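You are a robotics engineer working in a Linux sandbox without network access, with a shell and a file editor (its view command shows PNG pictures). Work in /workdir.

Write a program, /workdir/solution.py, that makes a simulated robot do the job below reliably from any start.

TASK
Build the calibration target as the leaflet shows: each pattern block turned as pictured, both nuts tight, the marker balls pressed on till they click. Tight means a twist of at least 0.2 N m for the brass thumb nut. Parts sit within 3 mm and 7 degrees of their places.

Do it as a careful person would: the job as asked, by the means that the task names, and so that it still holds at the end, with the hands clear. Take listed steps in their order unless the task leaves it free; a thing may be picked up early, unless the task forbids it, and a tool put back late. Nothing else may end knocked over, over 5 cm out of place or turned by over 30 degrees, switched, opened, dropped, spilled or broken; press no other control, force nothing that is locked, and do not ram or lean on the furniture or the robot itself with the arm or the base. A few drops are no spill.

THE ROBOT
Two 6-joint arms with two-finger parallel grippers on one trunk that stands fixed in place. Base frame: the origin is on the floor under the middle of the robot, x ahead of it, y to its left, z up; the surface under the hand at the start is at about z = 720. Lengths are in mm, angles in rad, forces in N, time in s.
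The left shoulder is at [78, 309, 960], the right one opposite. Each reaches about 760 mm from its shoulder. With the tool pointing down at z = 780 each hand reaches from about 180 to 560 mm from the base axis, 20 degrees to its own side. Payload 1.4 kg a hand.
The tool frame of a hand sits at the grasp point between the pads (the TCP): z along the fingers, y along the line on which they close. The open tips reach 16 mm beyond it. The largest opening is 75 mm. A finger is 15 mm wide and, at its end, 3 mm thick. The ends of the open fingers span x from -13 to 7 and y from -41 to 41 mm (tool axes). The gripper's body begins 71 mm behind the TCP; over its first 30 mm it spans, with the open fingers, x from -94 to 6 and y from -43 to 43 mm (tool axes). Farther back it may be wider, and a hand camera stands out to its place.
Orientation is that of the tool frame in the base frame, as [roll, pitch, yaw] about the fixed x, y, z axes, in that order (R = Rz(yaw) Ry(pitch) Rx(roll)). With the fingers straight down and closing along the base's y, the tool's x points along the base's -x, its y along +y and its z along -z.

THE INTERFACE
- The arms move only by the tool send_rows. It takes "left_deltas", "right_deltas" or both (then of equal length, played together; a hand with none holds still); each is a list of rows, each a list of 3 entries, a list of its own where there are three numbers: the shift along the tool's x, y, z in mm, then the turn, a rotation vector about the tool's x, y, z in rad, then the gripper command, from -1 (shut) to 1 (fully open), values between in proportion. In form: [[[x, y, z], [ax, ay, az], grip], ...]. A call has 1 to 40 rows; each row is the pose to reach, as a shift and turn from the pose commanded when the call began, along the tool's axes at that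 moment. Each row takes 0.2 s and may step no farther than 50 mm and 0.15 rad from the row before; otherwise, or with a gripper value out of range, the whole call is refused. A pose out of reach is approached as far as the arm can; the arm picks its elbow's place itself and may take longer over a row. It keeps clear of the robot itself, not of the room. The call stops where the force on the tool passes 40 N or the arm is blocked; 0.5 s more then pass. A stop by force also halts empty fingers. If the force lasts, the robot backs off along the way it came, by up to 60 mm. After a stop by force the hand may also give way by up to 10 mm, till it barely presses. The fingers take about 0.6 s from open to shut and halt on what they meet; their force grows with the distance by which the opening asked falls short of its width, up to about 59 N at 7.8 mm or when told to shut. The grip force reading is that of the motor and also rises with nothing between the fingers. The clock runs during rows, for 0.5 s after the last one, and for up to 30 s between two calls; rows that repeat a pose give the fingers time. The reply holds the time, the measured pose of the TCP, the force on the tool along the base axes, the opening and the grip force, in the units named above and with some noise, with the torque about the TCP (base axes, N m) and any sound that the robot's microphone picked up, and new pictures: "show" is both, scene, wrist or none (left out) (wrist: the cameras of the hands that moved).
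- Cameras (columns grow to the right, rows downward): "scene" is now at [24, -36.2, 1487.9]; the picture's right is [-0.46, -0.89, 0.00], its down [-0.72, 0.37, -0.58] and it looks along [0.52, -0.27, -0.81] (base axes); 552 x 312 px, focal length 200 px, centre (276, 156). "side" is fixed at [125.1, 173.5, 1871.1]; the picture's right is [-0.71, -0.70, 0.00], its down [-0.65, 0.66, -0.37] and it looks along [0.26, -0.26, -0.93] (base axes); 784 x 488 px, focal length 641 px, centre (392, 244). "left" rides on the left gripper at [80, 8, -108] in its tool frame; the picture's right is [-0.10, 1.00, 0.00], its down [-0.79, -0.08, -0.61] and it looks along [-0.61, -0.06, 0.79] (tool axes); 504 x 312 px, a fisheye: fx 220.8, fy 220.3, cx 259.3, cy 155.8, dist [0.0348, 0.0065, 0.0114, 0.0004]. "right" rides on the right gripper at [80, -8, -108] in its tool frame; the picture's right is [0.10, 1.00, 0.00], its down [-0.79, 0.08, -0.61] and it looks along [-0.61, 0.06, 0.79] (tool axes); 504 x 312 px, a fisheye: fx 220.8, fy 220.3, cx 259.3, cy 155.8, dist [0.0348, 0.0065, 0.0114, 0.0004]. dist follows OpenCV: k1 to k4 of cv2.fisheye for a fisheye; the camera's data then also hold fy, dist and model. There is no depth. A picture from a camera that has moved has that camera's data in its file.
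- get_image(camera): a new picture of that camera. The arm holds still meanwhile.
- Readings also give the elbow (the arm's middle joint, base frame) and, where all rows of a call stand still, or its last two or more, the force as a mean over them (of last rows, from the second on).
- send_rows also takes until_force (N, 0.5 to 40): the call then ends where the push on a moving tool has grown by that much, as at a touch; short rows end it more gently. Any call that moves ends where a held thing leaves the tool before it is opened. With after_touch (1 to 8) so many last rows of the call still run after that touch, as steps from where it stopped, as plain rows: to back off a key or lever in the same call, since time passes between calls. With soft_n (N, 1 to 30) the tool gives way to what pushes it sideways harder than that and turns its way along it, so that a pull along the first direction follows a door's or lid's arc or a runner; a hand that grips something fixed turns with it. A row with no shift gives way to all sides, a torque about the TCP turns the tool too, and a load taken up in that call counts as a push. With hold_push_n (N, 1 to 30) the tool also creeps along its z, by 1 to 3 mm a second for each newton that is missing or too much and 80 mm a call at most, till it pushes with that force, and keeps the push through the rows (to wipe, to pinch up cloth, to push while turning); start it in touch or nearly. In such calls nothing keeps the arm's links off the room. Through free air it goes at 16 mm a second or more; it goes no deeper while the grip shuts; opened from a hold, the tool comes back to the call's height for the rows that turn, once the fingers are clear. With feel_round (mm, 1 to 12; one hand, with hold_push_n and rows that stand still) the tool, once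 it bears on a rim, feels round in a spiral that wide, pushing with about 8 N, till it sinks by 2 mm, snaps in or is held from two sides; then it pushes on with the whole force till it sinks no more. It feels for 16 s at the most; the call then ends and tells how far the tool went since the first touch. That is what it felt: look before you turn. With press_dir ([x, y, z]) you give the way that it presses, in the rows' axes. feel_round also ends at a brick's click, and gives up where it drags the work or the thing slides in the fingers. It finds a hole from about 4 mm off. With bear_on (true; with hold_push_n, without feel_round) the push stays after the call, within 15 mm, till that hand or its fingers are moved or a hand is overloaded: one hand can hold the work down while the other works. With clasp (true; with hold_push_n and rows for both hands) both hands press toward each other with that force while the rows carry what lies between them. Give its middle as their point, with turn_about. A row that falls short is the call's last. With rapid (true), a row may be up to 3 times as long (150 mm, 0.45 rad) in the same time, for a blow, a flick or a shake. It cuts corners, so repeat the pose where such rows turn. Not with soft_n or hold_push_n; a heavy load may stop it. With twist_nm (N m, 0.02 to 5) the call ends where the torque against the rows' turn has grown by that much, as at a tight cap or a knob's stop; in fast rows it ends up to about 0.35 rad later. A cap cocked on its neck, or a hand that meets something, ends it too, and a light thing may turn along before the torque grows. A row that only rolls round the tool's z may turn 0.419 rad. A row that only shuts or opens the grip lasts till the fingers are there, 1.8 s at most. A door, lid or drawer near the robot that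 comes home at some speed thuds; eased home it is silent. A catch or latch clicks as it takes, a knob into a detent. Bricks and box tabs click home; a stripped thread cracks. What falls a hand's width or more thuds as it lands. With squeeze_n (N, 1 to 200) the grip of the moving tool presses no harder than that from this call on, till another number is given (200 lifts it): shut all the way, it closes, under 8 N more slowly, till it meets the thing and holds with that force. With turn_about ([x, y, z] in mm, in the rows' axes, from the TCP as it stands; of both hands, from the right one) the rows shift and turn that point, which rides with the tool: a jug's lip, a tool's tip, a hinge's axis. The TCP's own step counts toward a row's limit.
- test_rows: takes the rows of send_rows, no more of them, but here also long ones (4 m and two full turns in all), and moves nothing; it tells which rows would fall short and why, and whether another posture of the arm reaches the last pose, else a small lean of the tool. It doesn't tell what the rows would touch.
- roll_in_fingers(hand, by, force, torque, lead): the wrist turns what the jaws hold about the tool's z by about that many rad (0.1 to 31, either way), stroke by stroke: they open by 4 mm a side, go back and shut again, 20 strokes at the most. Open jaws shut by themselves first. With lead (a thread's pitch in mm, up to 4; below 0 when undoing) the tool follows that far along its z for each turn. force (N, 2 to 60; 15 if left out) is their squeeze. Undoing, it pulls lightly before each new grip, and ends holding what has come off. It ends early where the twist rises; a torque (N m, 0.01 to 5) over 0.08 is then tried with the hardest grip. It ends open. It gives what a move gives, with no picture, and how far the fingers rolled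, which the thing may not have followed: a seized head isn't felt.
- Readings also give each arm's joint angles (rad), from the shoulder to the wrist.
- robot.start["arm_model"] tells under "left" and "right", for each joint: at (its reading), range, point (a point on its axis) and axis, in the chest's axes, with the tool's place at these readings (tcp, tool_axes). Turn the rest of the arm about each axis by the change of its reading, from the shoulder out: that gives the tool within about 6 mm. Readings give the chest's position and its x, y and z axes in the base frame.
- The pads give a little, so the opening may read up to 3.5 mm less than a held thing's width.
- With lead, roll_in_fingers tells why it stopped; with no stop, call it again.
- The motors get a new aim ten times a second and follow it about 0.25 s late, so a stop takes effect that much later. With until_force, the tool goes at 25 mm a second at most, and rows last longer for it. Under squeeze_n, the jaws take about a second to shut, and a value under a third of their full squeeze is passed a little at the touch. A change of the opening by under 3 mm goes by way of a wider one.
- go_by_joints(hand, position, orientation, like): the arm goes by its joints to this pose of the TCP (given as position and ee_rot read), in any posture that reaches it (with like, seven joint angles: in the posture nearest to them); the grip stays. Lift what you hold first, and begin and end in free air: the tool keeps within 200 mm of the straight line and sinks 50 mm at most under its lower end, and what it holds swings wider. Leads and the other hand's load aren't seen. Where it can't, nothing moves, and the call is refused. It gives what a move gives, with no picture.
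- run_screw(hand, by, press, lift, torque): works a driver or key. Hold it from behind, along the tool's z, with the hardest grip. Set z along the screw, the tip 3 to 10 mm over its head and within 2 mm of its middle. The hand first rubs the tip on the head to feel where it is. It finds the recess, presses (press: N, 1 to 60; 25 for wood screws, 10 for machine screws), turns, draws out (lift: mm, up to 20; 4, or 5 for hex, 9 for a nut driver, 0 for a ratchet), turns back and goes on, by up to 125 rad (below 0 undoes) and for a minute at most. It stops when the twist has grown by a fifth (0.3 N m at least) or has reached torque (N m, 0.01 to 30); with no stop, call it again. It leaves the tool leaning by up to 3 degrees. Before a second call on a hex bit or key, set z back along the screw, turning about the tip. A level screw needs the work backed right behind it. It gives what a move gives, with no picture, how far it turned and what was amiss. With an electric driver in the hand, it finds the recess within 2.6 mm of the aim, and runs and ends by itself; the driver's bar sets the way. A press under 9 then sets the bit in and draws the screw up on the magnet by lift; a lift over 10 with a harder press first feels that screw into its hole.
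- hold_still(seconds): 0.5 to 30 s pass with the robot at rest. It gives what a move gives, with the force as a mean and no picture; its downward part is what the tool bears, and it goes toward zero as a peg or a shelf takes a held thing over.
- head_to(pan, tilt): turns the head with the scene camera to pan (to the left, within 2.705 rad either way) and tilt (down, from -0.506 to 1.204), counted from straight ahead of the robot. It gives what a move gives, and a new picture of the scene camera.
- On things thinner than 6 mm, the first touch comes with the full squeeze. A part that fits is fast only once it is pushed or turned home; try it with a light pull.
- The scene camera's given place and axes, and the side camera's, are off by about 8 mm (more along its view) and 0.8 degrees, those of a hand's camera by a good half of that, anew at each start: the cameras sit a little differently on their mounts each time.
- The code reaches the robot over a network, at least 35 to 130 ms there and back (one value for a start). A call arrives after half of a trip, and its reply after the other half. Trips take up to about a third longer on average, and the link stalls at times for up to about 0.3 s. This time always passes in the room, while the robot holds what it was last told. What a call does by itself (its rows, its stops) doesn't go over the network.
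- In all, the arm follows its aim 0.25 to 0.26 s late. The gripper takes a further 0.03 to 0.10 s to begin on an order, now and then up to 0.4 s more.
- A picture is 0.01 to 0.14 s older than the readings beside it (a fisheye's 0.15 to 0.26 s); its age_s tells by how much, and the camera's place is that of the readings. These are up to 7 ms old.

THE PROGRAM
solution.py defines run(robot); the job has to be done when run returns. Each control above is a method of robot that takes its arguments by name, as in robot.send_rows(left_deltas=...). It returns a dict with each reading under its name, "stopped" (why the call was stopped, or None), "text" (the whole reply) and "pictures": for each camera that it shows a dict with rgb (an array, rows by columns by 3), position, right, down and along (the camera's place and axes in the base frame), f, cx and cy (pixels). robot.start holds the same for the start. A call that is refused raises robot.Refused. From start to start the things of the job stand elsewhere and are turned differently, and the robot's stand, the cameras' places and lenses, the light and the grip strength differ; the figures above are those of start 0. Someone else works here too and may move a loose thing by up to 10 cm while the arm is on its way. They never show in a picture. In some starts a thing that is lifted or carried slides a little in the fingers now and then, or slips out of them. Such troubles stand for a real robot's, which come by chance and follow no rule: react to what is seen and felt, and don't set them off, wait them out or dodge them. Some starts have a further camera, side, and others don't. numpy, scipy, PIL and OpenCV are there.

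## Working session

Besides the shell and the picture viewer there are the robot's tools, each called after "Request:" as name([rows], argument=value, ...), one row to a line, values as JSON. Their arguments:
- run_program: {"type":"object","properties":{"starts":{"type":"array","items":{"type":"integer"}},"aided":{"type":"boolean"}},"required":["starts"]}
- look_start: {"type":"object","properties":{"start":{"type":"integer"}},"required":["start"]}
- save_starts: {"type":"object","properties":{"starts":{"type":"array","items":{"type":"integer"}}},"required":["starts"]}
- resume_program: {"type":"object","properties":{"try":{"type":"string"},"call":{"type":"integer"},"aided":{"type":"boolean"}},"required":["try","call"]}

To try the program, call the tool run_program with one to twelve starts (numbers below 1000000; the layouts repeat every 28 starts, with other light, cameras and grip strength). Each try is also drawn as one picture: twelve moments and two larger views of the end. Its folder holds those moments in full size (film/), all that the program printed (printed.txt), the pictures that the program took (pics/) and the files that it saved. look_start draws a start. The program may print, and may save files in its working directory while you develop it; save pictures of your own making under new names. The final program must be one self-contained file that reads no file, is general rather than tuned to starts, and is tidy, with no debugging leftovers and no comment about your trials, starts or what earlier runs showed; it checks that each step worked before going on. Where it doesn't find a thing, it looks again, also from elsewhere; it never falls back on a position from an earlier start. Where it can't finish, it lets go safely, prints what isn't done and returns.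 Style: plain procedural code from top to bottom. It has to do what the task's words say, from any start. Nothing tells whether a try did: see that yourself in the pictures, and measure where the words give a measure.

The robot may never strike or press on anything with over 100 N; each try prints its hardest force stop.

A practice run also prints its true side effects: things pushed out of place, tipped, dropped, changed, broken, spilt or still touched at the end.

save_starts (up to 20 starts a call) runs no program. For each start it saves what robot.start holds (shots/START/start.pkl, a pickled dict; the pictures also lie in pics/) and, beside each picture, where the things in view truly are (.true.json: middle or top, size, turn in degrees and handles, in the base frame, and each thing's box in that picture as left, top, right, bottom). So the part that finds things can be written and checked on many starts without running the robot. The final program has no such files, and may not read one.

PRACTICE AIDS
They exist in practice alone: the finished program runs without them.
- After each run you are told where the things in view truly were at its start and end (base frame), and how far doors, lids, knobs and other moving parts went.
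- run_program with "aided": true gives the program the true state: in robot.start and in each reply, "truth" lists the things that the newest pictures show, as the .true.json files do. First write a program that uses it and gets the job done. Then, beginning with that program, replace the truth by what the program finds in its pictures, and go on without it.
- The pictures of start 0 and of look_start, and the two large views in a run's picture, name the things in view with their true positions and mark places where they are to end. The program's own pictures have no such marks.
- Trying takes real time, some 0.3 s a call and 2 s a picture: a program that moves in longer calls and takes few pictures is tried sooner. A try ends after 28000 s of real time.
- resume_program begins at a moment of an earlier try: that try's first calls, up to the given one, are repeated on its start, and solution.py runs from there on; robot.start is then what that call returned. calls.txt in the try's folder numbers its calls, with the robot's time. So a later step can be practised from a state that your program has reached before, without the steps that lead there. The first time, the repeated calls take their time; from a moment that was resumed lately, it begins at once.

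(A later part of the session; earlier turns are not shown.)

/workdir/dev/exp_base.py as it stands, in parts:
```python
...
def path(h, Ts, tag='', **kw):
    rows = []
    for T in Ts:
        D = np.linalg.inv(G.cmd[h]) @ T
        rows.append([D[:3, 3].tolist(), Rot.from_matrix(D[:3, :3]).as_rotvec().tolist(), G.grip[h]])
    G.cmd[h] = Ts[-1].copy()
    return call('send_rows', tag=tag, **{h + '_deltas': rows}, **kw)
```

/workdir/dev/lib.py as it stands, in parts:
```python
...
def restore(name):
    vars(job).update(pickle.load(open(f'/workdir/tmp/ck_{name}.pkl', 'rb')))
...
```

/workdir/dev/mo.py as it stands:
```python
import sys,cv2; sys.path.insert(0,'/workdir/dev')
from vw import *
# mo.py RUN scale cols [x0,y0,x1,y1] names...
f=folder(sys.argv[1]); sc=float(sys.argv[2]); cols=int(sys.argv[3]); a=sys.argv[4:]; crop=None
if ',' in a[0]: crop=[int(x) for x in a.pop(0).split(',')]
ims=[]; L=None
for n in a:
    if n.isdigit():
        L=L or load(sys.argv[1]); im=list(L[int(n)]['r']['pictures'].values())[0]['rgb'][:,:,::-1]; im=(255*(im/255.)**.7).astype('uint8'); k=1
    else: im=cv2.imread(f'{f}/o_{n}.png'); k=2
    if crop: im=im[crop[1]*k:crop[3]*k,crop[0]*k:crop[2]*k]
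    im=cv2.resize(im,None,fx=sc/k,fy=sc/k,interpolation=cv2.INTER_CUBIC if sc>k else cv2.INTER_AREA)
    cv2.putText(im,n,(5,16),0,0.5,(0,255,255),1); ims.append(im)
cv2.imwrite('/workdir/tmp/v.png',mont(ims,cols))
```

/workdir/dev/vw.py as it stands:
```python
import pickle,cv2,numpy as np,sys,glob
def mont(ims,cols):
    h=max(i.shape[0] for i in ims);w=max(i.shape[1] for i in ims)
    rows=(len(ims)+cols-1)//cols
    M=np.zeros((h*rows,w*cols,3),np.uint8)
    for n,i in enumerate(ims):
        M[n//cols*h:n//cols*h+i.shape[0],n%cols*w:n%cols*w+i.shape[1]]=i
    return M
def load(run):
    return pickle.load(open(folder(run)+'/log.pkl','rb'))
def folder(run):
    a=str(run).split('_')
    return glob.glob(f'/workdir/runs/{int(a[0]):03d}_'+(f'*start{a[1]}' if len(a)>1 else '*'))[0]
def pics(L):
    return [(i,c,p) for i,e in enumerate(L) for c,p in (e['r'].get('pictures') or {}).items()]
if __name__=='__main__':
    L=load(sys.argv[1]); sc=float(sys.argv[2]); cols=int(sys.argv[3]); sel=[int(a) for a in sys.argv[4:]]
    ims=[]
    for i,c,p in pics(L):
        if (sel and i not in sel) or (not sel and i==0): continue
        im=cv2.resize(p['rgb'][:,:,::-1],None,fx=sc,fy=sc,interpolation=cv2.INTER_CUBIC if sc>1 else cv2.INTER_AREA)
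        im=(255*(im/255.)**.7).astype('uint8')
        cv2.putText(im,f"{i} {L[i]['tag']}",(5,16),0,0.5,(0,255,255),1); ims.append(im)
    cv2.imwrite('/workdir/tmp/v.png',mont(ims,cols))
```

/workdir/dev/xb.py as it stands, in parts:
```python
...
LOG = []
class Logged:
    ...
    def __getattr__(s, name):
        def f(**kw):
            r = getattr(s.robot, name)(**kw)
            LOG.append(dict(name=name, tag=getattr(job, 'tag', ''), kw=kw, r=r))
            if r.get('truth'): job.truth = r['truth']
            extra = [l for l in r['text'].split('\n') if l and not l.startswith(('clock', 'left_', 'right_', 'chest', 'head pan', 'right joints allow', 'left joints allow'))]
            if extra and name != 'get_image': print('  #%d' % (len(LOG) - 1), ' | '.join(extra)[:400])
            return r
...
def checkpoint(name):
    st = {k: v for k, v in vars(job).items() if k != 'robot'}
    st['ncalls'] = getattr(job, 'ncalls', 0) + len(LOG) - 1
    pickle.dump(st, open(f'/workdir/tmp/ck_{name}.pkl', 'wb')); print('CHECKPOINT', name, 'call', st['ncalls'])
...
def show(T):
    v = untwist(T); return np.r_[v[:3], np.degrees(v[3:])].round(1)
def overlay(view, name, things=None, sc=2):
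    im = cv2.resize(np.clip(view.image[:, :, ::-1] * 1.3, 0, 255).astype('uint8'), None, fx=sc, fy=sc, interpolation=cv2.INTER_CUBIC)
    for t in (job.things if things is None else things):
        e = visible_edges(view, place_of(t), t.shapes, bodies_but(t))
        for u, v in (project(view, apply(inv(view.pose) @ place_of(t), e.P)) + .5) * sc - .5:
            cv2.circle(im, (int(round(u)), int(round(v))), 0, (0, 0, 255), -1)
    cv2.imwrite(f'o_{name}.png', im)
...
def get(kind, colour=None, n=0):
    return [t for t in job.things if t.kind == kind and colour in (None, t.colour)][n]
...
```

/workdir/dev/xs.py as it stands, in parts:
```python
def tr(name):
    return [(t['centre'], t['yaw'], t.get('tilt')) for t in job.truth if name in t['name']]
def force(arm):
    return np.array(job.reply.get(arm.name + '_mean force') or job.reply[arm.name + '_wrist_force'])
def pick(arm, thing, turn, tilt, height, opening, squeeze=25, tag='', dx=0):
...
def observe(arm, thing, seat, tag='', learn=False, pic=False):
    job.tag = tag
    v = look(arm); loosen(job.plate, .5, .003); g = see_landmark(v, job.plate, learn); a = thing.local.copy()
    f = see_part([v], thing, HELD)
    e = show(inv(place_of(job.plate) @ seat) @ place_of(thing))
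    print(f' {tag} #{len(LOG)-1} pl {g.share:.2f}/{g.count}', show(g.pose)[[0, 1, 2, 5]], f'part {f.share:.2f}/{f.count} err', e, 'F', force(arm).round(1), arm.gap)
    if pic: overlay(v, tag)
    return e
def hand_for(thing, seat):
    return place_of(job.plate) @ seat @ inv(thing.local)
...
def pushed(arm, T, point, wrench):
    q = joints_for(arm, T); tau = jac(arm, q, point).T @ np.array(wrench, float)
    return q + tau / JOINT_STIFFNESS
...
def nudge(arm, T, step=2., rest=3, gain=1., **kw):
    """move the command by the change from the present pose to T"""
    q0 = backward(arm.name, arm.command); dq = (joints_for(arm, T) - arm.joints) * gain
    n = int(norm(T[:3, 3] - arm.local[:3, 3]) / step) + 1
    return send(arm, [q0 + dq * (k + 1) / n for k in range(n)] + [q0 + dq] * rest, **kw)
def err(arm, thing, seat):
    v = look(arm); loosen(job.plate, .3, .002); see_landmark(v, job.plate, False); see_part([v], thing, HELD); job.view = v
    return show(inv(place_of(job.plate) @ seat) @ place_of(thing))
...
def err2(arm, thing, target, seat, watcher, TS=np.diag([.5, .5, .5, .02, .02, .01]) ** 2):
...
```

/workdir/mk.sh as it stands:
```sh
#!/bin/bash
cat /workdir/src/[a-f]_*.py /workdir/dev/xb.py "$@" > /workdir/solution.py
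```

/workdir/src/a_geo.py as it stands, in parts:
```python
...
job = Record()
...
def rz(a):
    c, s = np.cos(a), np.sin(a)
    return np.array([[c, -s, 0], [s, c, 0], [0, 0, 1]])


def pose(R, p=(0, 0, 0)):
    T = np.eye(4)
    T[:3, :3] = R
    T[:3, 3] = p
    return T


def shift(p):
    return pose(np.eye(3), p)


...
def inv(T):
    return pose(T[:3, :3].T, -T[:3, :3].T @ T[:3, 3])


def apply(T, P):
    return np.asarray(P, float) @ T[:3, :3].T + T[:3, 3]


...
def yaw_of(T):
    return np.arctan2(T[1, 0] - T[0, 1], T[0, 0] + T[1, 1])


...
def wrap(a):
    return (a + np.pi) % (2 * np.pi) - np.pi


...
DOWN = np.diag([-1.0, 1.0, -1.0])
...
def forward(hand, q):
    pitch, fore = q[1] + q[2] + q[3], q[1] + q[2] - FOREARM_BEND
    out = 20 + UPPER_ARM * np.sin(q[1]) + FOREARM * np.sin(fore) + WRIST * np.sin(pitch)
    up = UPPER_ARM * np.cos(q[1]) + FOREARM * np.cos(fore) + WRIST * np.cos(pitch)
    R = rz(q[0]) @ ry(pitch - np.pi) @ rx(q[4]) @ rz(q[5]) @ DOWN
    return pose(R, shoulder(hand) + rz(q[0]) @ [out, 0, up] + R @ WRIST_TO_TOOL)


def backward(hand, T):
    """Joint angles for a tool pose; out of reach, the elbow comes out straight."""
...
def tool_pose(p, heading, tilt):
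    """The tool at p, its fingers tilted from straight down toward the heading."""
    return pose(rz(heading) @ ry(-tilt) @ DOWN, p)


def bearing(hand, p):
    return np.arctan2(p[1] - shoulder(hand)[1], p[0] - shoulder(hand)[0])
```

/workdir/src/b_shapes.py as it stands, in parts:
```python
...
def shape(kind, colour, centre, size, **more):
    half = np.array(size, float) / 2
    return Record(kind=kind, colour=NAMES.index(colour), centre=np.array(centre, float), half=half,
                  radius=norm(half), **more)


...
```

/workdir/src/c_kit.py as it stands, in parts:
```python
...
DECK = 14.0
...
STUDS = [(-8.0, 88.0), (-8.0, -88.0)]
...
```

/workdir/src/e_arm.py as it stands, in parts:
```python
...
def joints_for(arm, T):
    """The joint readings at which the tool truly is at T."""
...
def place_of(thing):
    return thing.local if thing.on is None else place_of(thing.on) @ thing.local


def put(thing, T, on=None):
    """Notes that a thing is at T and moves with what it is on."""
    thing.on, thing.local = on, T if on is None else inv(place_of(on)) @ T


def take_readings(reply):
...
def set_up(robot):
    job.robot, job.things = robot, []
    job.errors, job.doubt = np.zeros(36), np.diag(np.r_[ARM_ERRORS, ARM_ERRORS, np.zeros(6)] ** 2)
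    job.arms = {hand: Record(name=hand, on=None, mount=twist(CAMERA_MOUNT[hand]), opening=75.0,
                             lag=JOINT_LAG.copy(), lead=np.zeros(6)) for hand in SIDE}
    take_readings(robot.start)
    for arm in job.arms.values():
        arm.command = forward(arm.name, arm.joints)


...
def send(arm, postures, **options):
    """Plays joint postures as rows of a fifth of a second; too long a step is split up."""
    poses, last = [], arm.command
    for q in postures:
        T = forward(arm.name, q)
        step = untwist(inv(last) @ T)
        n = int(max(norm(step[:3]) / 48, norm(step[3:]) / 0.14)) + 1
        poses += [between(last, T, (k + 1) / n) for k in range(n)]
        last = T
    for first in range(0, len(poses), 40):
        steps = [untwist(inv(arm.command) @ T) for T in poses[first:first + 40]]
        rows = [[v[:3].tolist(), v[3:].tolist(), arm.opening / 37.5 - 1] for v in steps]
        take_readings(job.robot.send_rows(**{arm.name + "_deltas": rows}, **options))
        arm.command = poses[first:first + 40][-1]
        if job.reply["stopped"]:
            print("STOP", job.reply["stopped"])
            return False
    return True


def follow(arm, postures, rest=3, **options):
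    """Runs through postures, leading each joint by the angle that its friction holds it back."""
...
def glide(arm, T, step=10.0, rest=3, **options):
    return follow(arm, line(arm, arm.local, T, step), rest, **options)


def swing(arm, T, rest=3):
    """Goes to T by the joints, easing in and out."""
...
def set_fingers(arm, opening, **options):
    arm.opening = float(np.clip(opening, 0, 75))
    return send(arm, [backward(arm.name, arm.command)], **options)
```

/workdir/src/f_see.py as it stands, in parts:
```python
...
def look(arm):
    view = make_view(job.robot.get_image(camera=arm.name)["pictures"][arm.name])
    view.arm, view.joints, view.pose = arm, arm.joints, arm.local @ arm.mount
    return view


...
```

View /workdir/tmp/v.png

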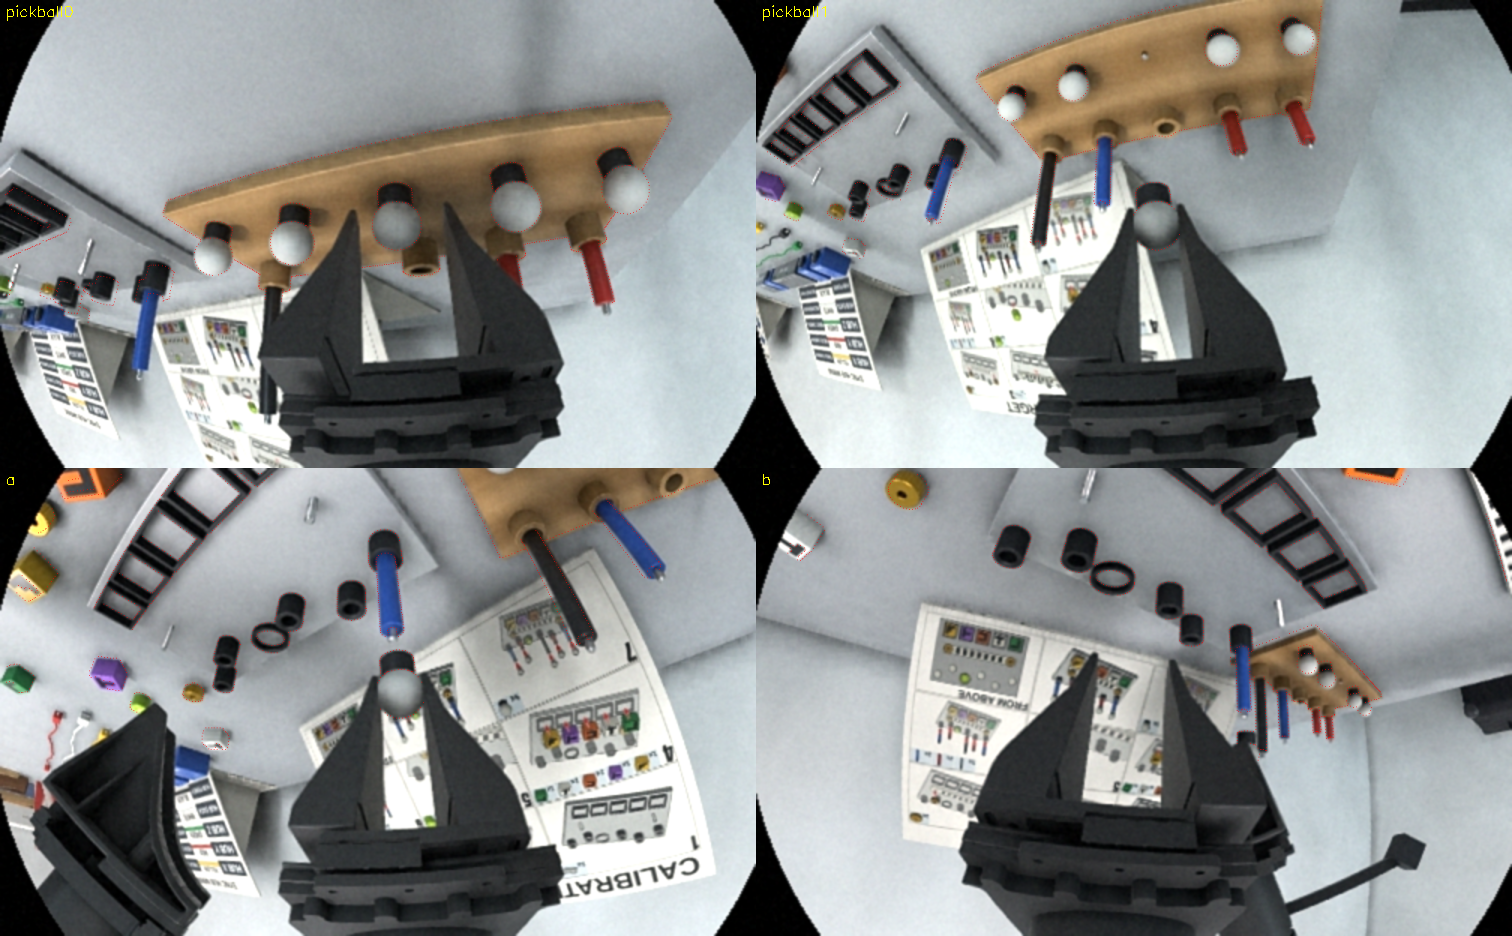

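```bash
cd /workdir
cat > dev/x9.py <<'EOF'
def main():
    restore('g'); arm = job.arms['left']; post = get('post', 'blue', 1); W = job.arms['right']; b = get('ball', None, 2)
    W.opening = 0; swing(W, tool_pose([500, -130, 860], .55, .55))
    seat = shift(Z * 80); rim = 7
    H = lambda T: place_of(post) @ T @ inv(b.local)
    E = lambda: err2(arm, b, post, seat, W)
    for dx, dy in [(0, 0), (1.5, 0), (-1.5, 0), (0, 1.5), (0, -1.5), (2.5, 0), (0, 2.5), (0, 0)]:
        off = shift([dx, dy, 0])
        glide(arm, shift(Z * 14) @ arm.local, 6, rest=0)
        glide(arm, H(seat @ off @ shift(Z * (rim + 35))), 8, rest=0)
        glide(arm, H(seat @ off @ shift(Z * (rim + 14))), 4); e0 = E()
        nudge(arm, H(seat @ off @ shift(Z * (rim + 8)))); e1 = E()
        nudge(arm, H(seat @ off @ shift(Z * (rim + 3)))); e2 = E(); m = job.mono[:3]
        nudge(arm, shift(Z * (rim - e2[2] - 6)) @ arm.local); e3 = E()
        print((dx, dy), e0[:3], e1[:3], e2[:3], '->', e3, force(arm).round(), 'mono', m, show(inv(post.seat) @ post.local)[3:5], len(LOG) - 1)
    overlay(job.view, 'a'); overlay(job.view2, 'b'); checkpoint('h')
    T = arm.local.copy(); P = place_of(b)[:3, 3]
    for F in (4, 8, 12, 16, 20, 25, 30):
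        send(arm, [pushed(arm, T, P, [0, 0, -f, 0, 0, 0]) for f in (F - 3, F - 2, F - 1, F, F, F)])
        print(F, E(), force(arm).round(), show(inv(T) @ arm.local), show(inv(b.held) @ b.local), len(LOG) - 1)
    send(arm, [pushed(arm, arm.local, P, [0, 0, -f, 0, 0, 0]) for f in (20, 10, 5, 0, 0, 0)]); print(E(), force(arm))
    set_fingers(arm, 40); glide(arm, shift(Z * 30) @ arm.local); look(arm); look(W)
EOF
./mk.sh dev/xs.py dev/x9.py
```

```text
(no output)
```

Request:
resume_program(try="017_start0", call=180, aided=true)

```text
start 0: the program ran to its end; ended at 383 s after 141 calls; force stops 1, the hardest at 40 N; side effects: none; picture: runs/018_start0/film.png
truly, at the start (base frame, mm): green pattern block middle [347.0, -465.0, 732.0], turned 56.0 degrees; white pattern block middle [650.0, -399.0, 732.0], turned 141.0 degrees; orange pattern block middle [371.0, -94.0, 732.0], turned -137.0 degrees; purple pattern block middle [461.0, -332.0, 732.0], turned -144.0 degrees; yellow pattern block middle [353.0, -226.0, 732.0], turned 154.0 degrees; striped scale bar middle [311.0, 26.0, 727.0], turned 96.0 degrees; round bubble level middle [518.0, -382.0, 729.0], turned 163.0 degrees; blue marker post middle [594.0, 195.0, 773.0], turned -2.0 degrees; red marker post middle [597.0, 301.0, 761.0], turned -2.0 degrees; black marker post middle [590.0, 89.0, 786.0], turned -2.0 degrees; red marker post middle [596.0, 248.0, 761.0], turned -2.0 degrees; blue marker post middle [592.0, 142.0, 773.0], turned -2.0 degrees; brass thumb nut middle [348.0, -158.0, 728.0], turned -36.0 degrees; brass thumb nut middle [561.0, -293.0, 728.0], turned -4.0 degrees; marker ball middle [534.0, 303.0, 744.0], turned -2.0 degrees; marker ball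 middle [532.0, 250.0, 744.0], turned -2.0 degrees
truly, at the end (base frame, mm): green pattern block middle [347.0, -465.0, 732.0], turned 56.0 degrees; white pattern block middle [650.0, -399.0, 732.0], turned 141.0 degrees; orange pattern block middle [371.0, -94.0, 732.0], turned -137.0 degrees; purple pattern block middle [461.0, -332.0, 732.0], turned -144.0 degrees; yellow pattern block middle [353.0, -226.0, 732.0], turned 154.0 degrees; striped scale bar middle [311.0, 26.0, 727.0], turned 96.0 degrees; round bubble level middle [518.0, -382.0, 729.0], turned 163.0 degrees; blue marker post middle [547.0, 2.0, 777.0], turned -16.0 degrees; red marker post middle [597.0, 301.0, 761.0], turned -2.0 degrees; black marker post middle [590.0, 89.0, 786.0], turned -2.0 degrees; red marker post middle [595.0, 248.0, 761.0], turned -2.0 degrees; blue marker post middle [592.0, 142.0, 773.0], turned -2.0 degrees; brass thumb nut middle [348.0, -158.0, 728.0], turned -36.0 degrees; brass thumb nut middle [561.0, -293.0, 728.0], turned -4.0 degrees; marker ball middle [533.0, 303.0, 744.0], turned -2.0 degrees; marker ball middle [532.0, 250.0, 744.0], turned -2.0 degrees
-0.5 28. ] [ 0.3  0.1 10.8] [ 0.3  0.1 14.8] -> [ 0.3  0.1  3.5 -0.1 -1.2 -0.2] [ 4. -3.  2.] mono [ 0.5 -0.3 -0.2] [-1.7  2.5] 85
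  #86 stops so far: 1, the hardest at 40 N
  #87 stops so far: 1, the hardest at 40 N
  #88 stops so far: 1, the hardest at 40 N
  #91 stops so far: 1, the hardest at 40 N
  #94 stops so far: 1, the hardest at 40 N
  #97 stops so far: 1, the hardest at 40 N
(0, 2.5) [ 2.9 -1.4 32.2] [0.2 0.2 7.8] [ 0.3  0.2 13.2] -> [ 0.3  0.2 10.3 -0.5 -1.8 -0.1] [ 1. -1.  2.] mono [ 0.5 -0.3 -0.4] [-3.7  2. ] 99
  #100 stops so far: 1, the hardest at 40 N
  #101 stops so far: 1, the hardest at 40 N
  #102 stops so far: 1, the hardest at 40 N
  #105 stops so far: 1, the hardest at 40 N
  #108 stops so far: 1, the hardest at 40 N
  #111 stops so far: 1, the hardest at 40 N
(0, 0) [ 4.3 -1.4 31.8] [-0.2  0.6 10.2] [ 0.1  0.4 11. ] -> [ 0.2  0.3 10.  -0.8 -1.9  0.1] [ 2. -1.  3.] mono [ 0.6 -0.4 -0.5] [-4.7  0.8] 113
CHECKPOINT h call 293
  #114 stops so far: 1, the hardest at 40 N
4 [ 0.1  0.3 10.1 -0.7 -2.1  1.1] [ 0. -0.  0.] [ 1.5  0.7 -0.9 -0.5 -0.3 -0.9] [ 0.2 -0.5  0.6 -1.3 -1.  -0. ] 116
  #117 stops so far: 1, the hardest at 40 N
8 [ 0.1  0.3  9.7 -0.5 -1.8  1.2] [ 2. -1.  3.] [ 2.9  0.7 -0.2 -0.6 -0.1 -1. ] [ 0.2 -0.5  0.6 -1.1 -0.9 -0. ] 119
  #120 stops so far: 1, the hardest at 40 N
12 [ 0.1  0.3  7.4 -0.3 -1.6  1.2] [-0. -1.  5.] [ 5.9  2.2  1.9 -0.7  0.2 -1. ] [ 0.2 -0.4  0.6 -0.9 -0.8 -0. ] 122
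  #123 stops so far: 1, the hardest at 40 N
16 [ 0.2  0.2  6.1 -0.4 -1.2  1.2] [-0. -1.  9.] [ 7.7  1.6  3.7 -0.6  0.6 -0.9] [ 0.3 -0.5  0.5 -1.1 -0.5 -0. ] 125
  #126 stops so far: 2, the hardest at 40 N | stopped in row 6 (left hand): the arm was blocked; the commanded pose is now the measured one
STOP stopped in row 6 (left hand): the arm was blocked; the commanded pose is now the measured one
20 [ 0.   0.3  4.8 -1.2 -2.   1.2] [-1. -0. 13.] [ 3.6  0.5  4.2 -0.6 -0.4 -1. ] [ 0.  -0.3  0.9 -1.4 -1.1 -0. ] 128
  #129 stops so far: 2, the hardest at 40 N
25 [ 0.1  0.3  4.5 -1.2 -2.1  1.1] [-5.  3.  3.] [ 4.1  1.4  5.3 -0.7  0.3 -1. ] [ 0.2 -0.4  0.8 -1.6 -1.4  0. ] 131
  #132 stops so far: 2, the hardest at 40 N
30 [ 0.1  0.2  3.7 -0.8 -1.9  1.2] [-4.  2.  8.] [ 4.7  0.1  7.1 -1.   1.1 -0.7] [ 0.2 -0.4  0.8 -1.4 -1.4 -0. ] 134
  #135 heard: pop | stops so far: 2, the hardest at 40 N
[ 45.6 -14.8 122.8 -15.6 -19.    1.6] [ 4.12 -2.49  1.71]
  #138 heard: thud | stops so far: 2, the hardest at 40 N
  #139 stops so far: 2, the hardest at 40 N
```

```bash
cd /workdir && grep -v "^  #[0-9]* stops so far: [0-9], the hardest at 40 N$" runs/018_start0/printed.txt | head -12; sed -i "s/'left joints allow'/'left joints allow', 'stops so far'/" dev/xb.py; python3 dev/mo.py 18 2.5 4 190,50,340,200 13 14 27 28 112 133 134 136
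```

```text
  #13 heard: snap
(0, 0) [-3.  -0.1 16. ] [-3.7 -0.1  9.5] [ 0.2 -2.2 10.7] -> [ 0.3 -0.1  0.7  0.2 -1.7  0.1] [ 0.  0. -0.] mono [ 0.3 -0.2 -0.2] [-0.1  1.6] 15
(1.5, 0) [ 1.2  0.3 21.7] [ 0.5 -0.2  3.2] [ 0.5 -0.2 10.6] -> [ 0.2 -0.   3.2  0.1 -1.4 -4.3] [ 4. -2.  0.] mono [ 0.3 -0.2 -0.1] [-0.8  2.3] 29
(-1.5, 0) [ 0.5  0.7 21.6] [ 0.5 -0.1 17.3] [ 0.4 -0.   1.2] -> [ 0.4 -0.   1.5  0.3 -1.5  0.4] [ 1. -1.  0.] mono [ 0.4 -0.3 -0.4] [-0.1  1.7] 43
  #46 stops so far: 1, the hardest at 40 N | stopped in row 4 (left hand): the force on the tool passed its limit at 40 N (the readings are from after the stop); the commanded pose is now the measured one
STOP stopped in row 4 (left hand): the force on the tool passed its limit at 40 N (the readings are from after the stop); the commanded pose is now the measured one
(0, 1.5) [-6.5  5.7 23.5] [ 0.4 -0.1 14.6] [ 0.4 -0.1 12.3] -> [ 0.1  0.1  7.1  0.1 -1.3 -0.2] [ 1. -1.  0.] mono [ 0.5 -0.3 -0.4] [-0.2  1.5] 57
(0, -1.5) [ 2.2 -0.1 28.6] [ 0.5 -0.1  5.6] [ 0.3  0.1 19.1] -> [ 0.1  0.1  3.3  0.2 -1.2  0.3] [ 2. -1.  0.] mono [ 0.4 -0.3 -0.3] [-0.7  1.7] 71
(2.5, 0) [ 2.2 -0.5 28. ] [ 0.3  0.1 10.8] [ 0.3  0.1 14.8] -> [ 0.3  0.1  3.5 -0.1 -1.2 -0.2] [ 4. -3.  2.] mono [ 0.5 -0.3 -0.2] [-1.7  2.5] 85
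(0, 2.5) [ 2.9 -1.4 32.2] [0.2 0.2 7.8] [ 0.3  0.2 13.2] -> [ 0.3  0.2 10.3 -0.5 -1.8 -0.1] [ 1. -1.  2.] mono [ 0.5 -0.3 -0.4] [-3.7  2. ] 99
(0, 0) [ 4.3 -1.4 31.8] [-0.2  0.6 10.2] [ 0.1  0.4 11. ] -> [ 0.2  0.3 10.  -0.8 -1.9  0.1] [ 2. -1.  3.] mono [ 0.6 -0.4 -0.5] [-4.7  0.8] 113
CHECKPOINT h call 293Traceback (most recent call last):
  File "/workdir/dev/mo.py", line 9, in <module>
    L=L or load(sys.argv[1]); im=list(L[int(n)]['r']['pictures'].values())[0]['rgb'][:,:,::-1]; im=(255*(im/255.)**.7).astype('uint8'); k=1
                                 ~~~~~~~~~~~~~~~~~~~~~~~~~~~~~~~~~~~~~~~~~^^^
IndexError: list index out of range
```

View /workdir/tmp/v.png

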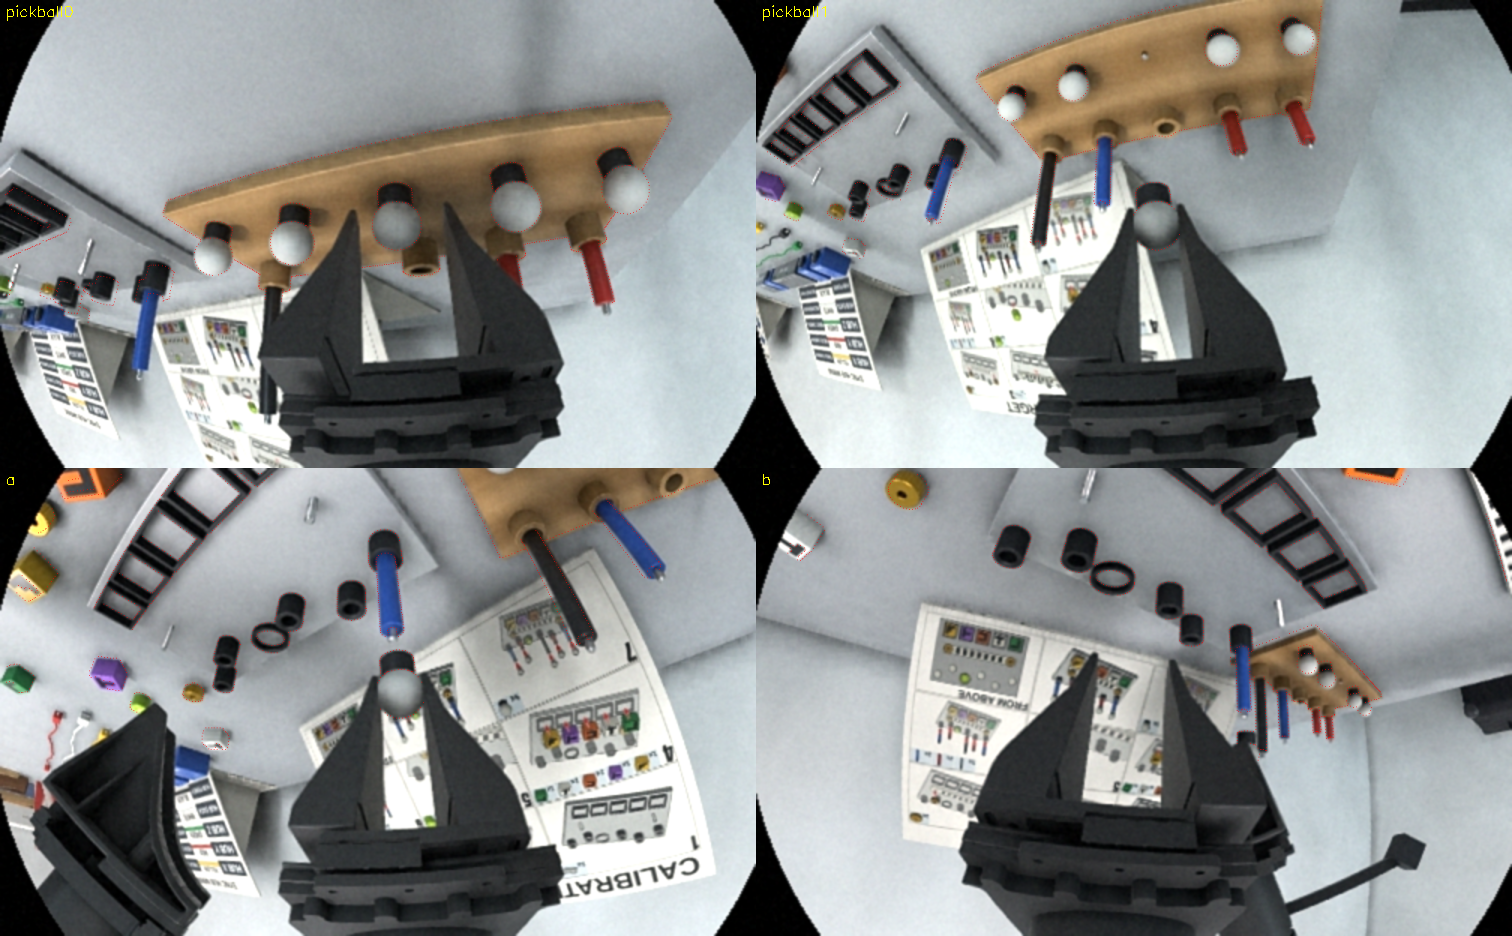

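```bash
cd /workdir
python3 - <<'EOF'
import sys; sys.path.insert(0,'/workdir/dev')
from vw import *
L=load(18); print({k:v for k,v in L[13]['r'].items() if k not in('text','truth') and not k.startswith(('left','right'))})
s=open('/workdir/src/e_arm.py').read()
s=s.replace("""            print("STOP", job.reply["stopped"])
""","""            arm.command = forward(arm.name, arm.joints)
""")
open('/workdir/src/e_arm.py','w').write(s)
EOF
cat >> dev/xs.py <<'EOF'
def insert(arm, thing, seat, rim, deep, ok, tries=4):
    for k in range(tries):
        glide(arm, shift(Z * 14) @ arm.local, 6, rest=0)
        glide(arm, hand_for(thing, seat @ shift(Z * (rim + 35))), 8, rest=0)
        glide(arm, hand_for(thing, seat @ shift(Z * (rim + 14))), 4)
        e0 = err(arm, thing, seat)
        nudge(arm, hand_for(thing, seat @ shift(Z * (rim + 8)))); e1 = err(arm, thing, seat)
        nudge(arm, hand_for(thing, seat @ shift(Z * (rim + 3)))); e2 = err(arm, thing, seat)
        nudge(arm, hand_for(thing, seat @ shift(Z * (rim - deep)))); e3 = err(arm, thing, seat)
        print(e0[:3], e1[:3], e2[:3], '->', e3, force(arm).round(), len(LOG) - 1)
        if e3[2] < rim - ok: return True
EOF
cat > dev/x10.py <<'EOF'
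def main():
    restore('d'); arm = job.arms['right']; bar = get('bar')
    pick(arm, bar, -np.pi / 2, .17, 11, 45, 50, 'bar')
    seat = pose(rz(np.pi), [-8, 0, DECK])
    swing(arm, hand_for(bar, seat @ shift(Z * 70))); observe(arm, bar, seat, 'b70', True)
    assert insert(arm, bar, seat, 26, 12, 6)
    nudge(arm, hand_for(bar, seat @ shift(Z * -4))); observe(arm, bar, seat, 'home')
    set_fingers(arm, 34); put(bar, place_of(job.plate) @ seat, job.plate)
    glide(arm, shift(Z * 80) @ arm.local); observe(arm, bar, seat, 'free', True); print(tr('bar'))
    checkpoint('i')
    nut = get('nut'); pick(arm, nut, 0, 0, 11, 45, 30, 'nut')
    seat = pose(rz(yaw_of(place_of(nut)) + 1.2), [*STUDS[1], DECK + 14])
    swing(arm, hand_for(nut, seat @ shift(Z * 50))); observe(arm, nut, seat, 'n50', True, True)
    checkpoint('j')
    for k in range(3): insert(arm, nut, seat, 12, 10, 9, 1); print(tr('nut'))
    overlay(job.view, 'n0'); job.seat = seat
    checkpoint('k')
EOF
./mk.sh dev/xs.py dev/x10.py
```

```text
{'stopped': None, 'clock': 265.7, 'chest position': [0.1, -0.1, 959.9], 'chest axes': [[1.0, 0.0, 0.0], [0.0, 1.0, 0.0], [0.0, 0.0, 1.0]], 'head pan, tilt': [-0.478, 0.949], 'heard': 'snap', 'pictures': {}}
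```

Request:
resume_program(try="014_start0", call=43, aided=true)

```text
start 0: the program ran to its end; ended at 171 s after 69 calls; force stops 0; side effects: cal nut0 is still touched; picture: runs/019_start0/film.png
truly, at the start (base frame, mm): green pattern block middle [347.0, -465.0, 732.0], turned 56.0 degrees; white pattern block middle [650.0, -399.0, 732.0], turned 141.0 degrees; orange pattern block middle [371.0, -94.0, 732.0], turned -137.0 degrees; purple pattern block middle [461.0, -332.0, 732.0], turned -144.0 degrees; yellow pattern block middle [353.0, -226.0, 732.0], turned 154.0 degrees; striped scale bar middle [311.0, 26.0, 727.0], turned 96.0 degrees; round bubble level middle [518.0, -382.0, 729.0], turned 163.0 degrees; blue marker post middle [594.0, 195.0, 773.0], turned -2.0 degrees; red marker post middle [597.0, 301.0, 761.0], turned -2.0 degrees; black marker post middle [590.0, 89.0, 786.0], turned -2.0 degrees; red marker post middle [596.0, 248.0, 761.0], turned -2.0 degrees; blue marker post middle [592.0, 142.0, 773.0], turned -2.0 degrees; brass thumb nut middle [348.0, -158.0, 728.0], turned -36.0 degrees; brass thumb nut middle [561.0, -293.0, 728.0], turned -4.0 degrees; marker ball middle [534.0, 303.0, 744.0], turned -2.0 degrees; marker ball middle [532.0, 250.0, 744.0], turned -2.0 degrees
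truly, at the end (base frame, mm): white pattern block middle [650.0, -399.0, 732.0], turned 141.0 degrees; orange pattern block middle [371.0, -94.0, 732.0], turned -137.0 degrees; purple pattern block middle [461.0, -332.0, 732.0], turned -144.0 degrees; yellow pattern block middle [353.0, -226.0, 732.0], turned 154.0 degrees; striped scale bar middle [492.0, -100.0, 741.0], turned 88.0 degrees; round bubble level middle [518.0, -382.0, 729.0], turned 163.0 degrees; blue marker post middle [594.0, 195.0, 773.0], turned -2.0 degrees; red marker post middle [597.0, 301.0, 761.0], turned -2.0 degrees; black marker post middle [590.0, 89.0, 786.0], turned -2.0 degrees; red marker post middle [596.0, 248.0, 761.0], turned -2.0 degrees; blue marker post middle [592.0, 142.0, 773.0], turned -2.0 degrees; brass thumb nut middle [488.0, -188.0, 761.0], turned 30.0 degrees; brass thumb nut middle [561.0, -293.0, 728.0], turned -4.0 degrees; marker ball middle [534.0, 303.0, 744.0], turned -2.0 degrees; marker ball middle [532.0, 250.0, 744.0], turned -2.0 degrees; marker ball middle [530.0, 197.0, 744.0], turned -2.0 degrees
room 0.35239753396979606 0.32811839637037843
 far 1.0 373 [ 312.    27.6  720.5   -0.     0.3 -173.6]
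 near 1.0 471 [ 312.5   27.8  720.3   -0.1    0.6 -173.7] err [-0.4 -0.6 -0.2  0.1  0.1 -0.1]
 near 0.96 421 [ 312.6   27.4  720.3   -0.3    0.6 -173.7] err [-0.8  0.3 -0.8  0.   0.2 -0.1]
 shut 21.3 0.98 376 [ 311.4   27.3  720.5   -0.4    0.7 -173.6]
 held 21.3 0.89 343 [ 0.2 -0.2 -0.2 -0.2 -0.8 -0.1]
 b70 #12 pl 0.99/735 [ 502.3 -103.   719.8   -2.4] part 0.93/346 err [ 1.3  1.4 66.2  0.5 -0.5 -0.1] F [-6.  -2.5 -0.6] 21.3
[ 0.1  1.3 39.4] [ 0.3  1.5 33.4] [-0.5  0.4 28.4] -> [-0.   0.4 15.1 -0.2  0.2 -0.1] [ 0. -0.  1.] 22
 home #24 pl 0.98/923 [ 501.7 -101.5  719.7   -2.2] part 0.97/371 err [-0.4 -0.2 -0.8 -0.2 -0.1 -0. ] F [-2.5 -1.3  2.5] 21.3
 free #27 pl 0.99/703 [ 502.5 -102.3  720.4   -2.4] part 1.00/370 err [-0.2 -0.2 -1.1 -0.2 -1.   0. ] F [ 0.2  0.2 -1.9] 34.2
[([492.0, -100.0, 741.0], 88.0, 0)]
CHECKPOINT i call 70
room 0.4176296540945519 0.3952581027433522
 far 1.0 40 [ 350.4 -160.2  719.9   -0.    -0.    54. ]
 near 1.0 53 [ 350.  -161.5  719.8   -0.    -0.    54. ] err [-1.2  1.1  1.4 -0.2  0.2 -0.2]
 near 1.0 74 [ 350.2 -161.3  719.6    0.     0.    54. ] err [-0.1  0.5  0.8 -0.3  0.1  0. ]
 shut 23.9 0.83 44 [ 350.5 -161.5  719.4    0.     0.    54. ]
 held 23.9 0.81 43 [ 0.2 -0.1 -0.3  0.2 -0.3 -0. ]
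 n50 #39 pl 0.96/447 [ 502.2 -104.2  719.6   -2.4] part 0.81/39 err [ 2.5  1.6 46.1 -0.  -0.2 -0.2] F [-4.6 -1.4 -0.1] 23.9
CHECKPOINT j call 82
[ 1.1 -0.4 26.3] [ 0.7  0.4 19.2] [-0.6  2.  14.1] -> [-0.1  0.2  5.1 -0.  -0.2  0.1] [-3. -0.  3.] 49
[([488.0, -188.0, 761.0], 30.0, 0), ([561.0, -293.0, 728.0], -4.0, 0)]
[ 0.1  0.5 26. ] [-0.2 -1.2 20.1] [ 1.1  2.2 13.4] -> [-0.1  0.3  5.5 -0.1  0.4  0.1] [-3. -0.  2.] 59
[([488.0, -188.0, 761.0], 30.0, 0), ([561.0, -293.0, 728.0], -4.0, 0)]
[-0.1  0.3 24.5] [-0.5 -0.7 20.8] [ 0.   1.9 14.1] -> [-0.3  0.2  5.5 -0.5 -0.1 -0. ] [-6. -1.  2.] 69
[([488.0, -188.0, 761.0], 30.0, 0), ([561.0, -293.0, 728.0], -4.0, 0)]
CHECKPOINT k call 112
```

```bash
cd /workdir
cat > dev/x11.py <<'EOF'
def main():
    restore('k'); arm = job.arms['right']; nut = get('nut'); seat = job.seat
    put(nut, place_of(nut), job.plate)
    for k in range(8):
        take_readings(job.robot.roll_in_fingers(hand='right', by=6.28, force=20, lead=1, torque=.3))
        print(job.reply['clock'], show(arm.local), force(arm), job.reply['right_torque'], arm.gap, err(arm, nut, seat)[:3], tr('nut')[0], show(place_of(job.plate))[[0, 1, 5]])
        if job.reply['stopped']: break
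    print({k: v for k, v in job.reply.items() if k not in ('text', 'truth') and not k.startswith(('left', 'right', 'chest'))})
EOF
./mk.sh dev/xs.py dev/x11.py
```

```text
(no output)
```

Request:
resume_program(try="019_start0", call=112, aided=true)

```text
start 0: the program ran to its end; ended at 229 s after 2 calls; force stops 0; side effects: cal plate is still touched; cal bar is still touched; cal nut0 is still touched; picture: runs/020_start0/film.png
truly, at the start (base frame, mm): green pattern block middle [347.0, -465.0, 732.0], turned 56.0 degrees; white pattern block middle [650.0, -399.0, 732.0], turned 141.0 degrees; orange pattern block middle [371.0, -94.0, 732.0], turned -137.0 degrees; purple pattern block middle [461.0, -332.0, 732.0], turned -144.0 degrees; yellow pattern block middle [353.0, -226.0, 732.0], turned 154.0 degrees; striped scale bar middle [311.0, 26.0, 727.0], turned 96.0 degrees; round bubble level middle [518.0, -382.0, 729.0], turned 163.0 degrees; blue marker post middle [594.0, 195.0, 773.0], turned -2.0 degrees; red marker post middle [597.0, 301.0, 761.0], turned -2.0 degrees; black marker post middle [590.0, 89.0, 786.0], turned -2.0 degrees; red marker post middle [596.0, 248.0, 761.0], turned -2.0 degrees; blue marker post middle [592.0, 142.0, 773.0], turned -2.0 degrees; brass thumb nut middle [348.0, -158.0, 728.0], turned -36.0 degrees; brass thumb nut middle [561.0, -293.0, 728.0], turned -4.0 degrees; marker ball middle [534.0, 303.0, 744.0], turned -2.0 degrees; marker ball middle [532.0, 250.0, 744.0], turned -2.0 degrees
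truly, at the end (base frame, mm): white pattern block middle [650.0, -399.0, 732.0], turned 141.0 degrees; orange pattern block middle [371.0, -94.0, 732.0], turned -137.0 degrees; purple pattern block middle [461.0, -332.0, 732.0], turned -144.0 degrees; yellow pattern block middle [353.0, -226.0, 732.0], turned 154.0 degrees; striped scale bar middle [492.0, -99.0, 741.0], turned 87.0 degrees; round bubble level middle [518.0, -382.0, 729.0], turned 163.0 degrees; blue marker post middle [594.0, 195.0, 773.0], turned -2.0 degrees; red marker post middle [597.0, 301.0, 761.0], turned -2.0 degrees; black marker post middle [590.0, 89.0, 786.0], turned -2.0 degrees; red marker post middle [596.0, 248.0, 761.0], turned -2.0 degrees; blue marker post middle [592.0, 142.0, 773.0], turned -2.0 degrees; brass thumb nut middle [488.0, -188.0, 761.0], turned -150.0 degrees; brass thumb nut middle [561.0, -293.0, 728.0], turned -4.0 degrees; marker ball middle [534.0, 303.0, 744.0], turned -2.0 degrees; marker ball middle [532.0, 250.0, 744.0], turned -2.0 degrees; marker ball middle [530.0, 197.0, 744.0], turned -2.0 degrees
  #1 fingers rolled: 3.159 | strokes: 3 | stopped: the grip shut on nothing
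229.2 [ 480.2 -186.6  752.2 -131.2 -117.8    4.2] [-2.38 -1.48  3.31] [0.08, 0.01, 0.11] 44.5 [0.1 0.2 4.5] ([488.0, -188.0, 761.0], -150.0, 0) [ 502.3 -101.6   -2.1]
{'stopped': 'the grip shut on nothing', 'clock': 229.2, 'head pan, tilt': [-0.478, 0.949], 'fingers rolled': 3.159, 'strokes': 3, 'pictures': {}}
```

```bash
cd /workdir && python3 - <<'EOF'
import cv2
im=cv2.imread('runs/020_start0/film.png'); print(im.shape); cv2.imwrite('tmp/v.png',cv2.resize(im,None,fx=1200/im.shape[1],fy=1200/im.shape[1],interpolation=cv2.INTER_AREA))
EOF
ls runs/020_start0/film | head -20
```

```text
(1000, 1280, 3)
00_76s.png
01_82s.png
02_95s.png
03_100s.png
04_108s.png
05_116s.png
06_131s.png
07_140s.png
08_148s.png
09_156s.png
10_229s.png
11_229s.png
```

View /workdir/tmp/v.png

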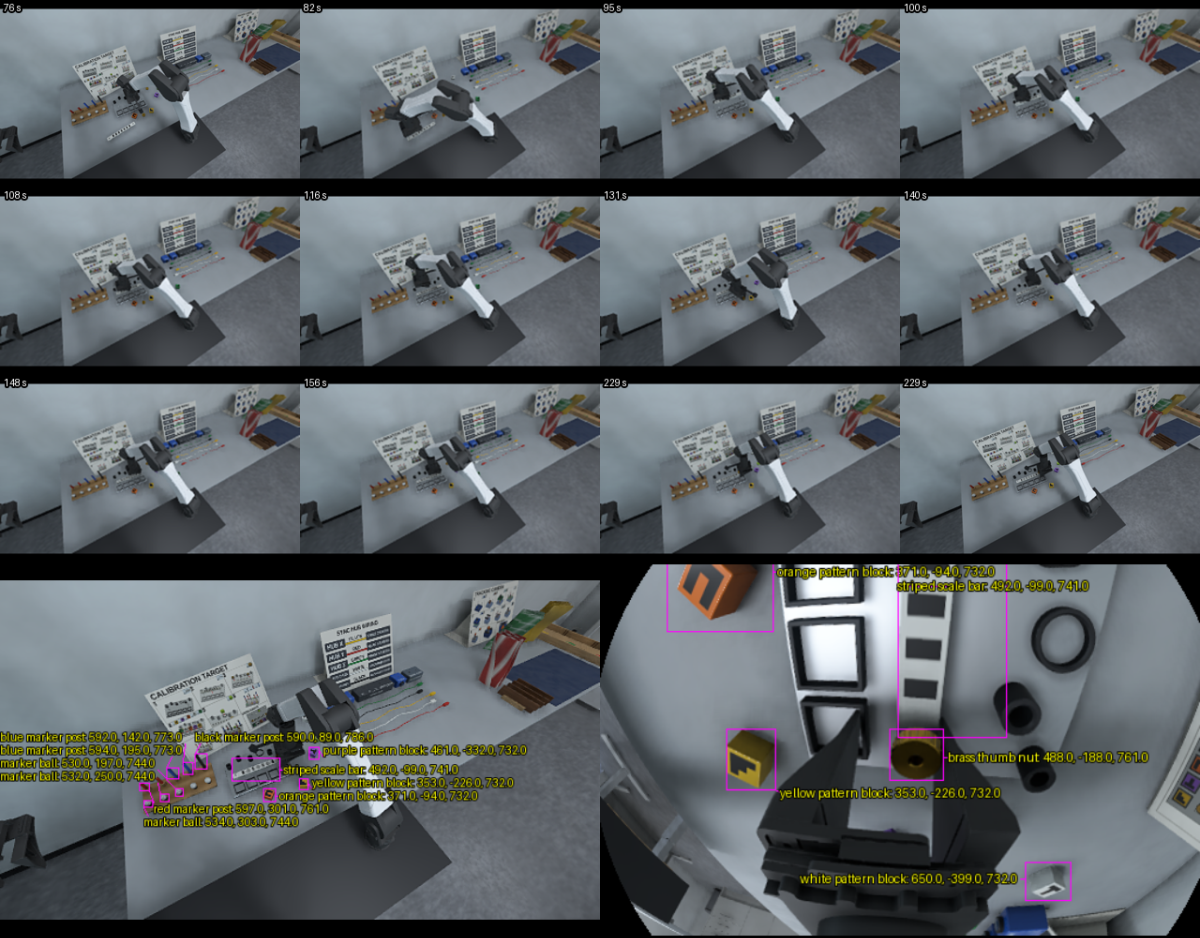

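```bash
cd /workdir && cat > dev/x11.py <<'EOF'
def main():
    restore('k'); arm = job.arms['right']; nut = get('nut'); seat = job.seat
    put(nut, place_of(nut), job.plate); set_fingers(arm, 42)
    c = apply(place_of(job.plate), [*STUDS[1], 0]); a0 = bearing('right', c)
    G = lambda a, h: tool_pose(c + Z * h, a0 + a, 0) @ shift([1.5, 0, -17])
    a = wrap(yaw_of(arm.local @ pose(DOWN)) - a0); sq = 15; n = 0
    for k in range(16):
        follow(arm, [joints_for(arm, G(b, 46)) for b in np.linspace(a, 1.6, 26)] + [joints_for(arm, G(1.6, h)) for h in (44, 41, 38, 36, 35)])
        e = show(inv(G(1.6, 35)) @ arm.local)[:3]
        set_fingers(arm, 0, squeeze_n=sq); g = arm.gap; a = -1.6
        follow(arm, [joints_for(arm, G(b, 33)) for b in np.linspace(1.6, a, 32)])
        r = job.reply; lag = (backward('right', arm.command) - arm.joints)[5] * 1e3; e2 = show(inv(G(a, 33)) @ arm.local)[:3]; F = force(arm)
        set_fingers(arm, 42); put(nut, place_of(nut), job.plate)
        print(r['clock'], sq, e, g, r['right_finger_gap'], e2, F.round(), 'Tz', r['right_torque'][2], 'lag', round(lag), err(arm, nut, seat)[:3], tr('nut')[0], show(place_of(job.plate))[[0, 1, 5]])
        c = apply(place_of(job.plate), [*STUDS[1], 0])
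        if abs(lag) > 18: n += 1; sq = [15, 15, 25, 40, 200, 200][n]
        if n == 5: break
EOF
./mk.sh dev/xs.py dev/x11.py
```

```text
(no output)
```

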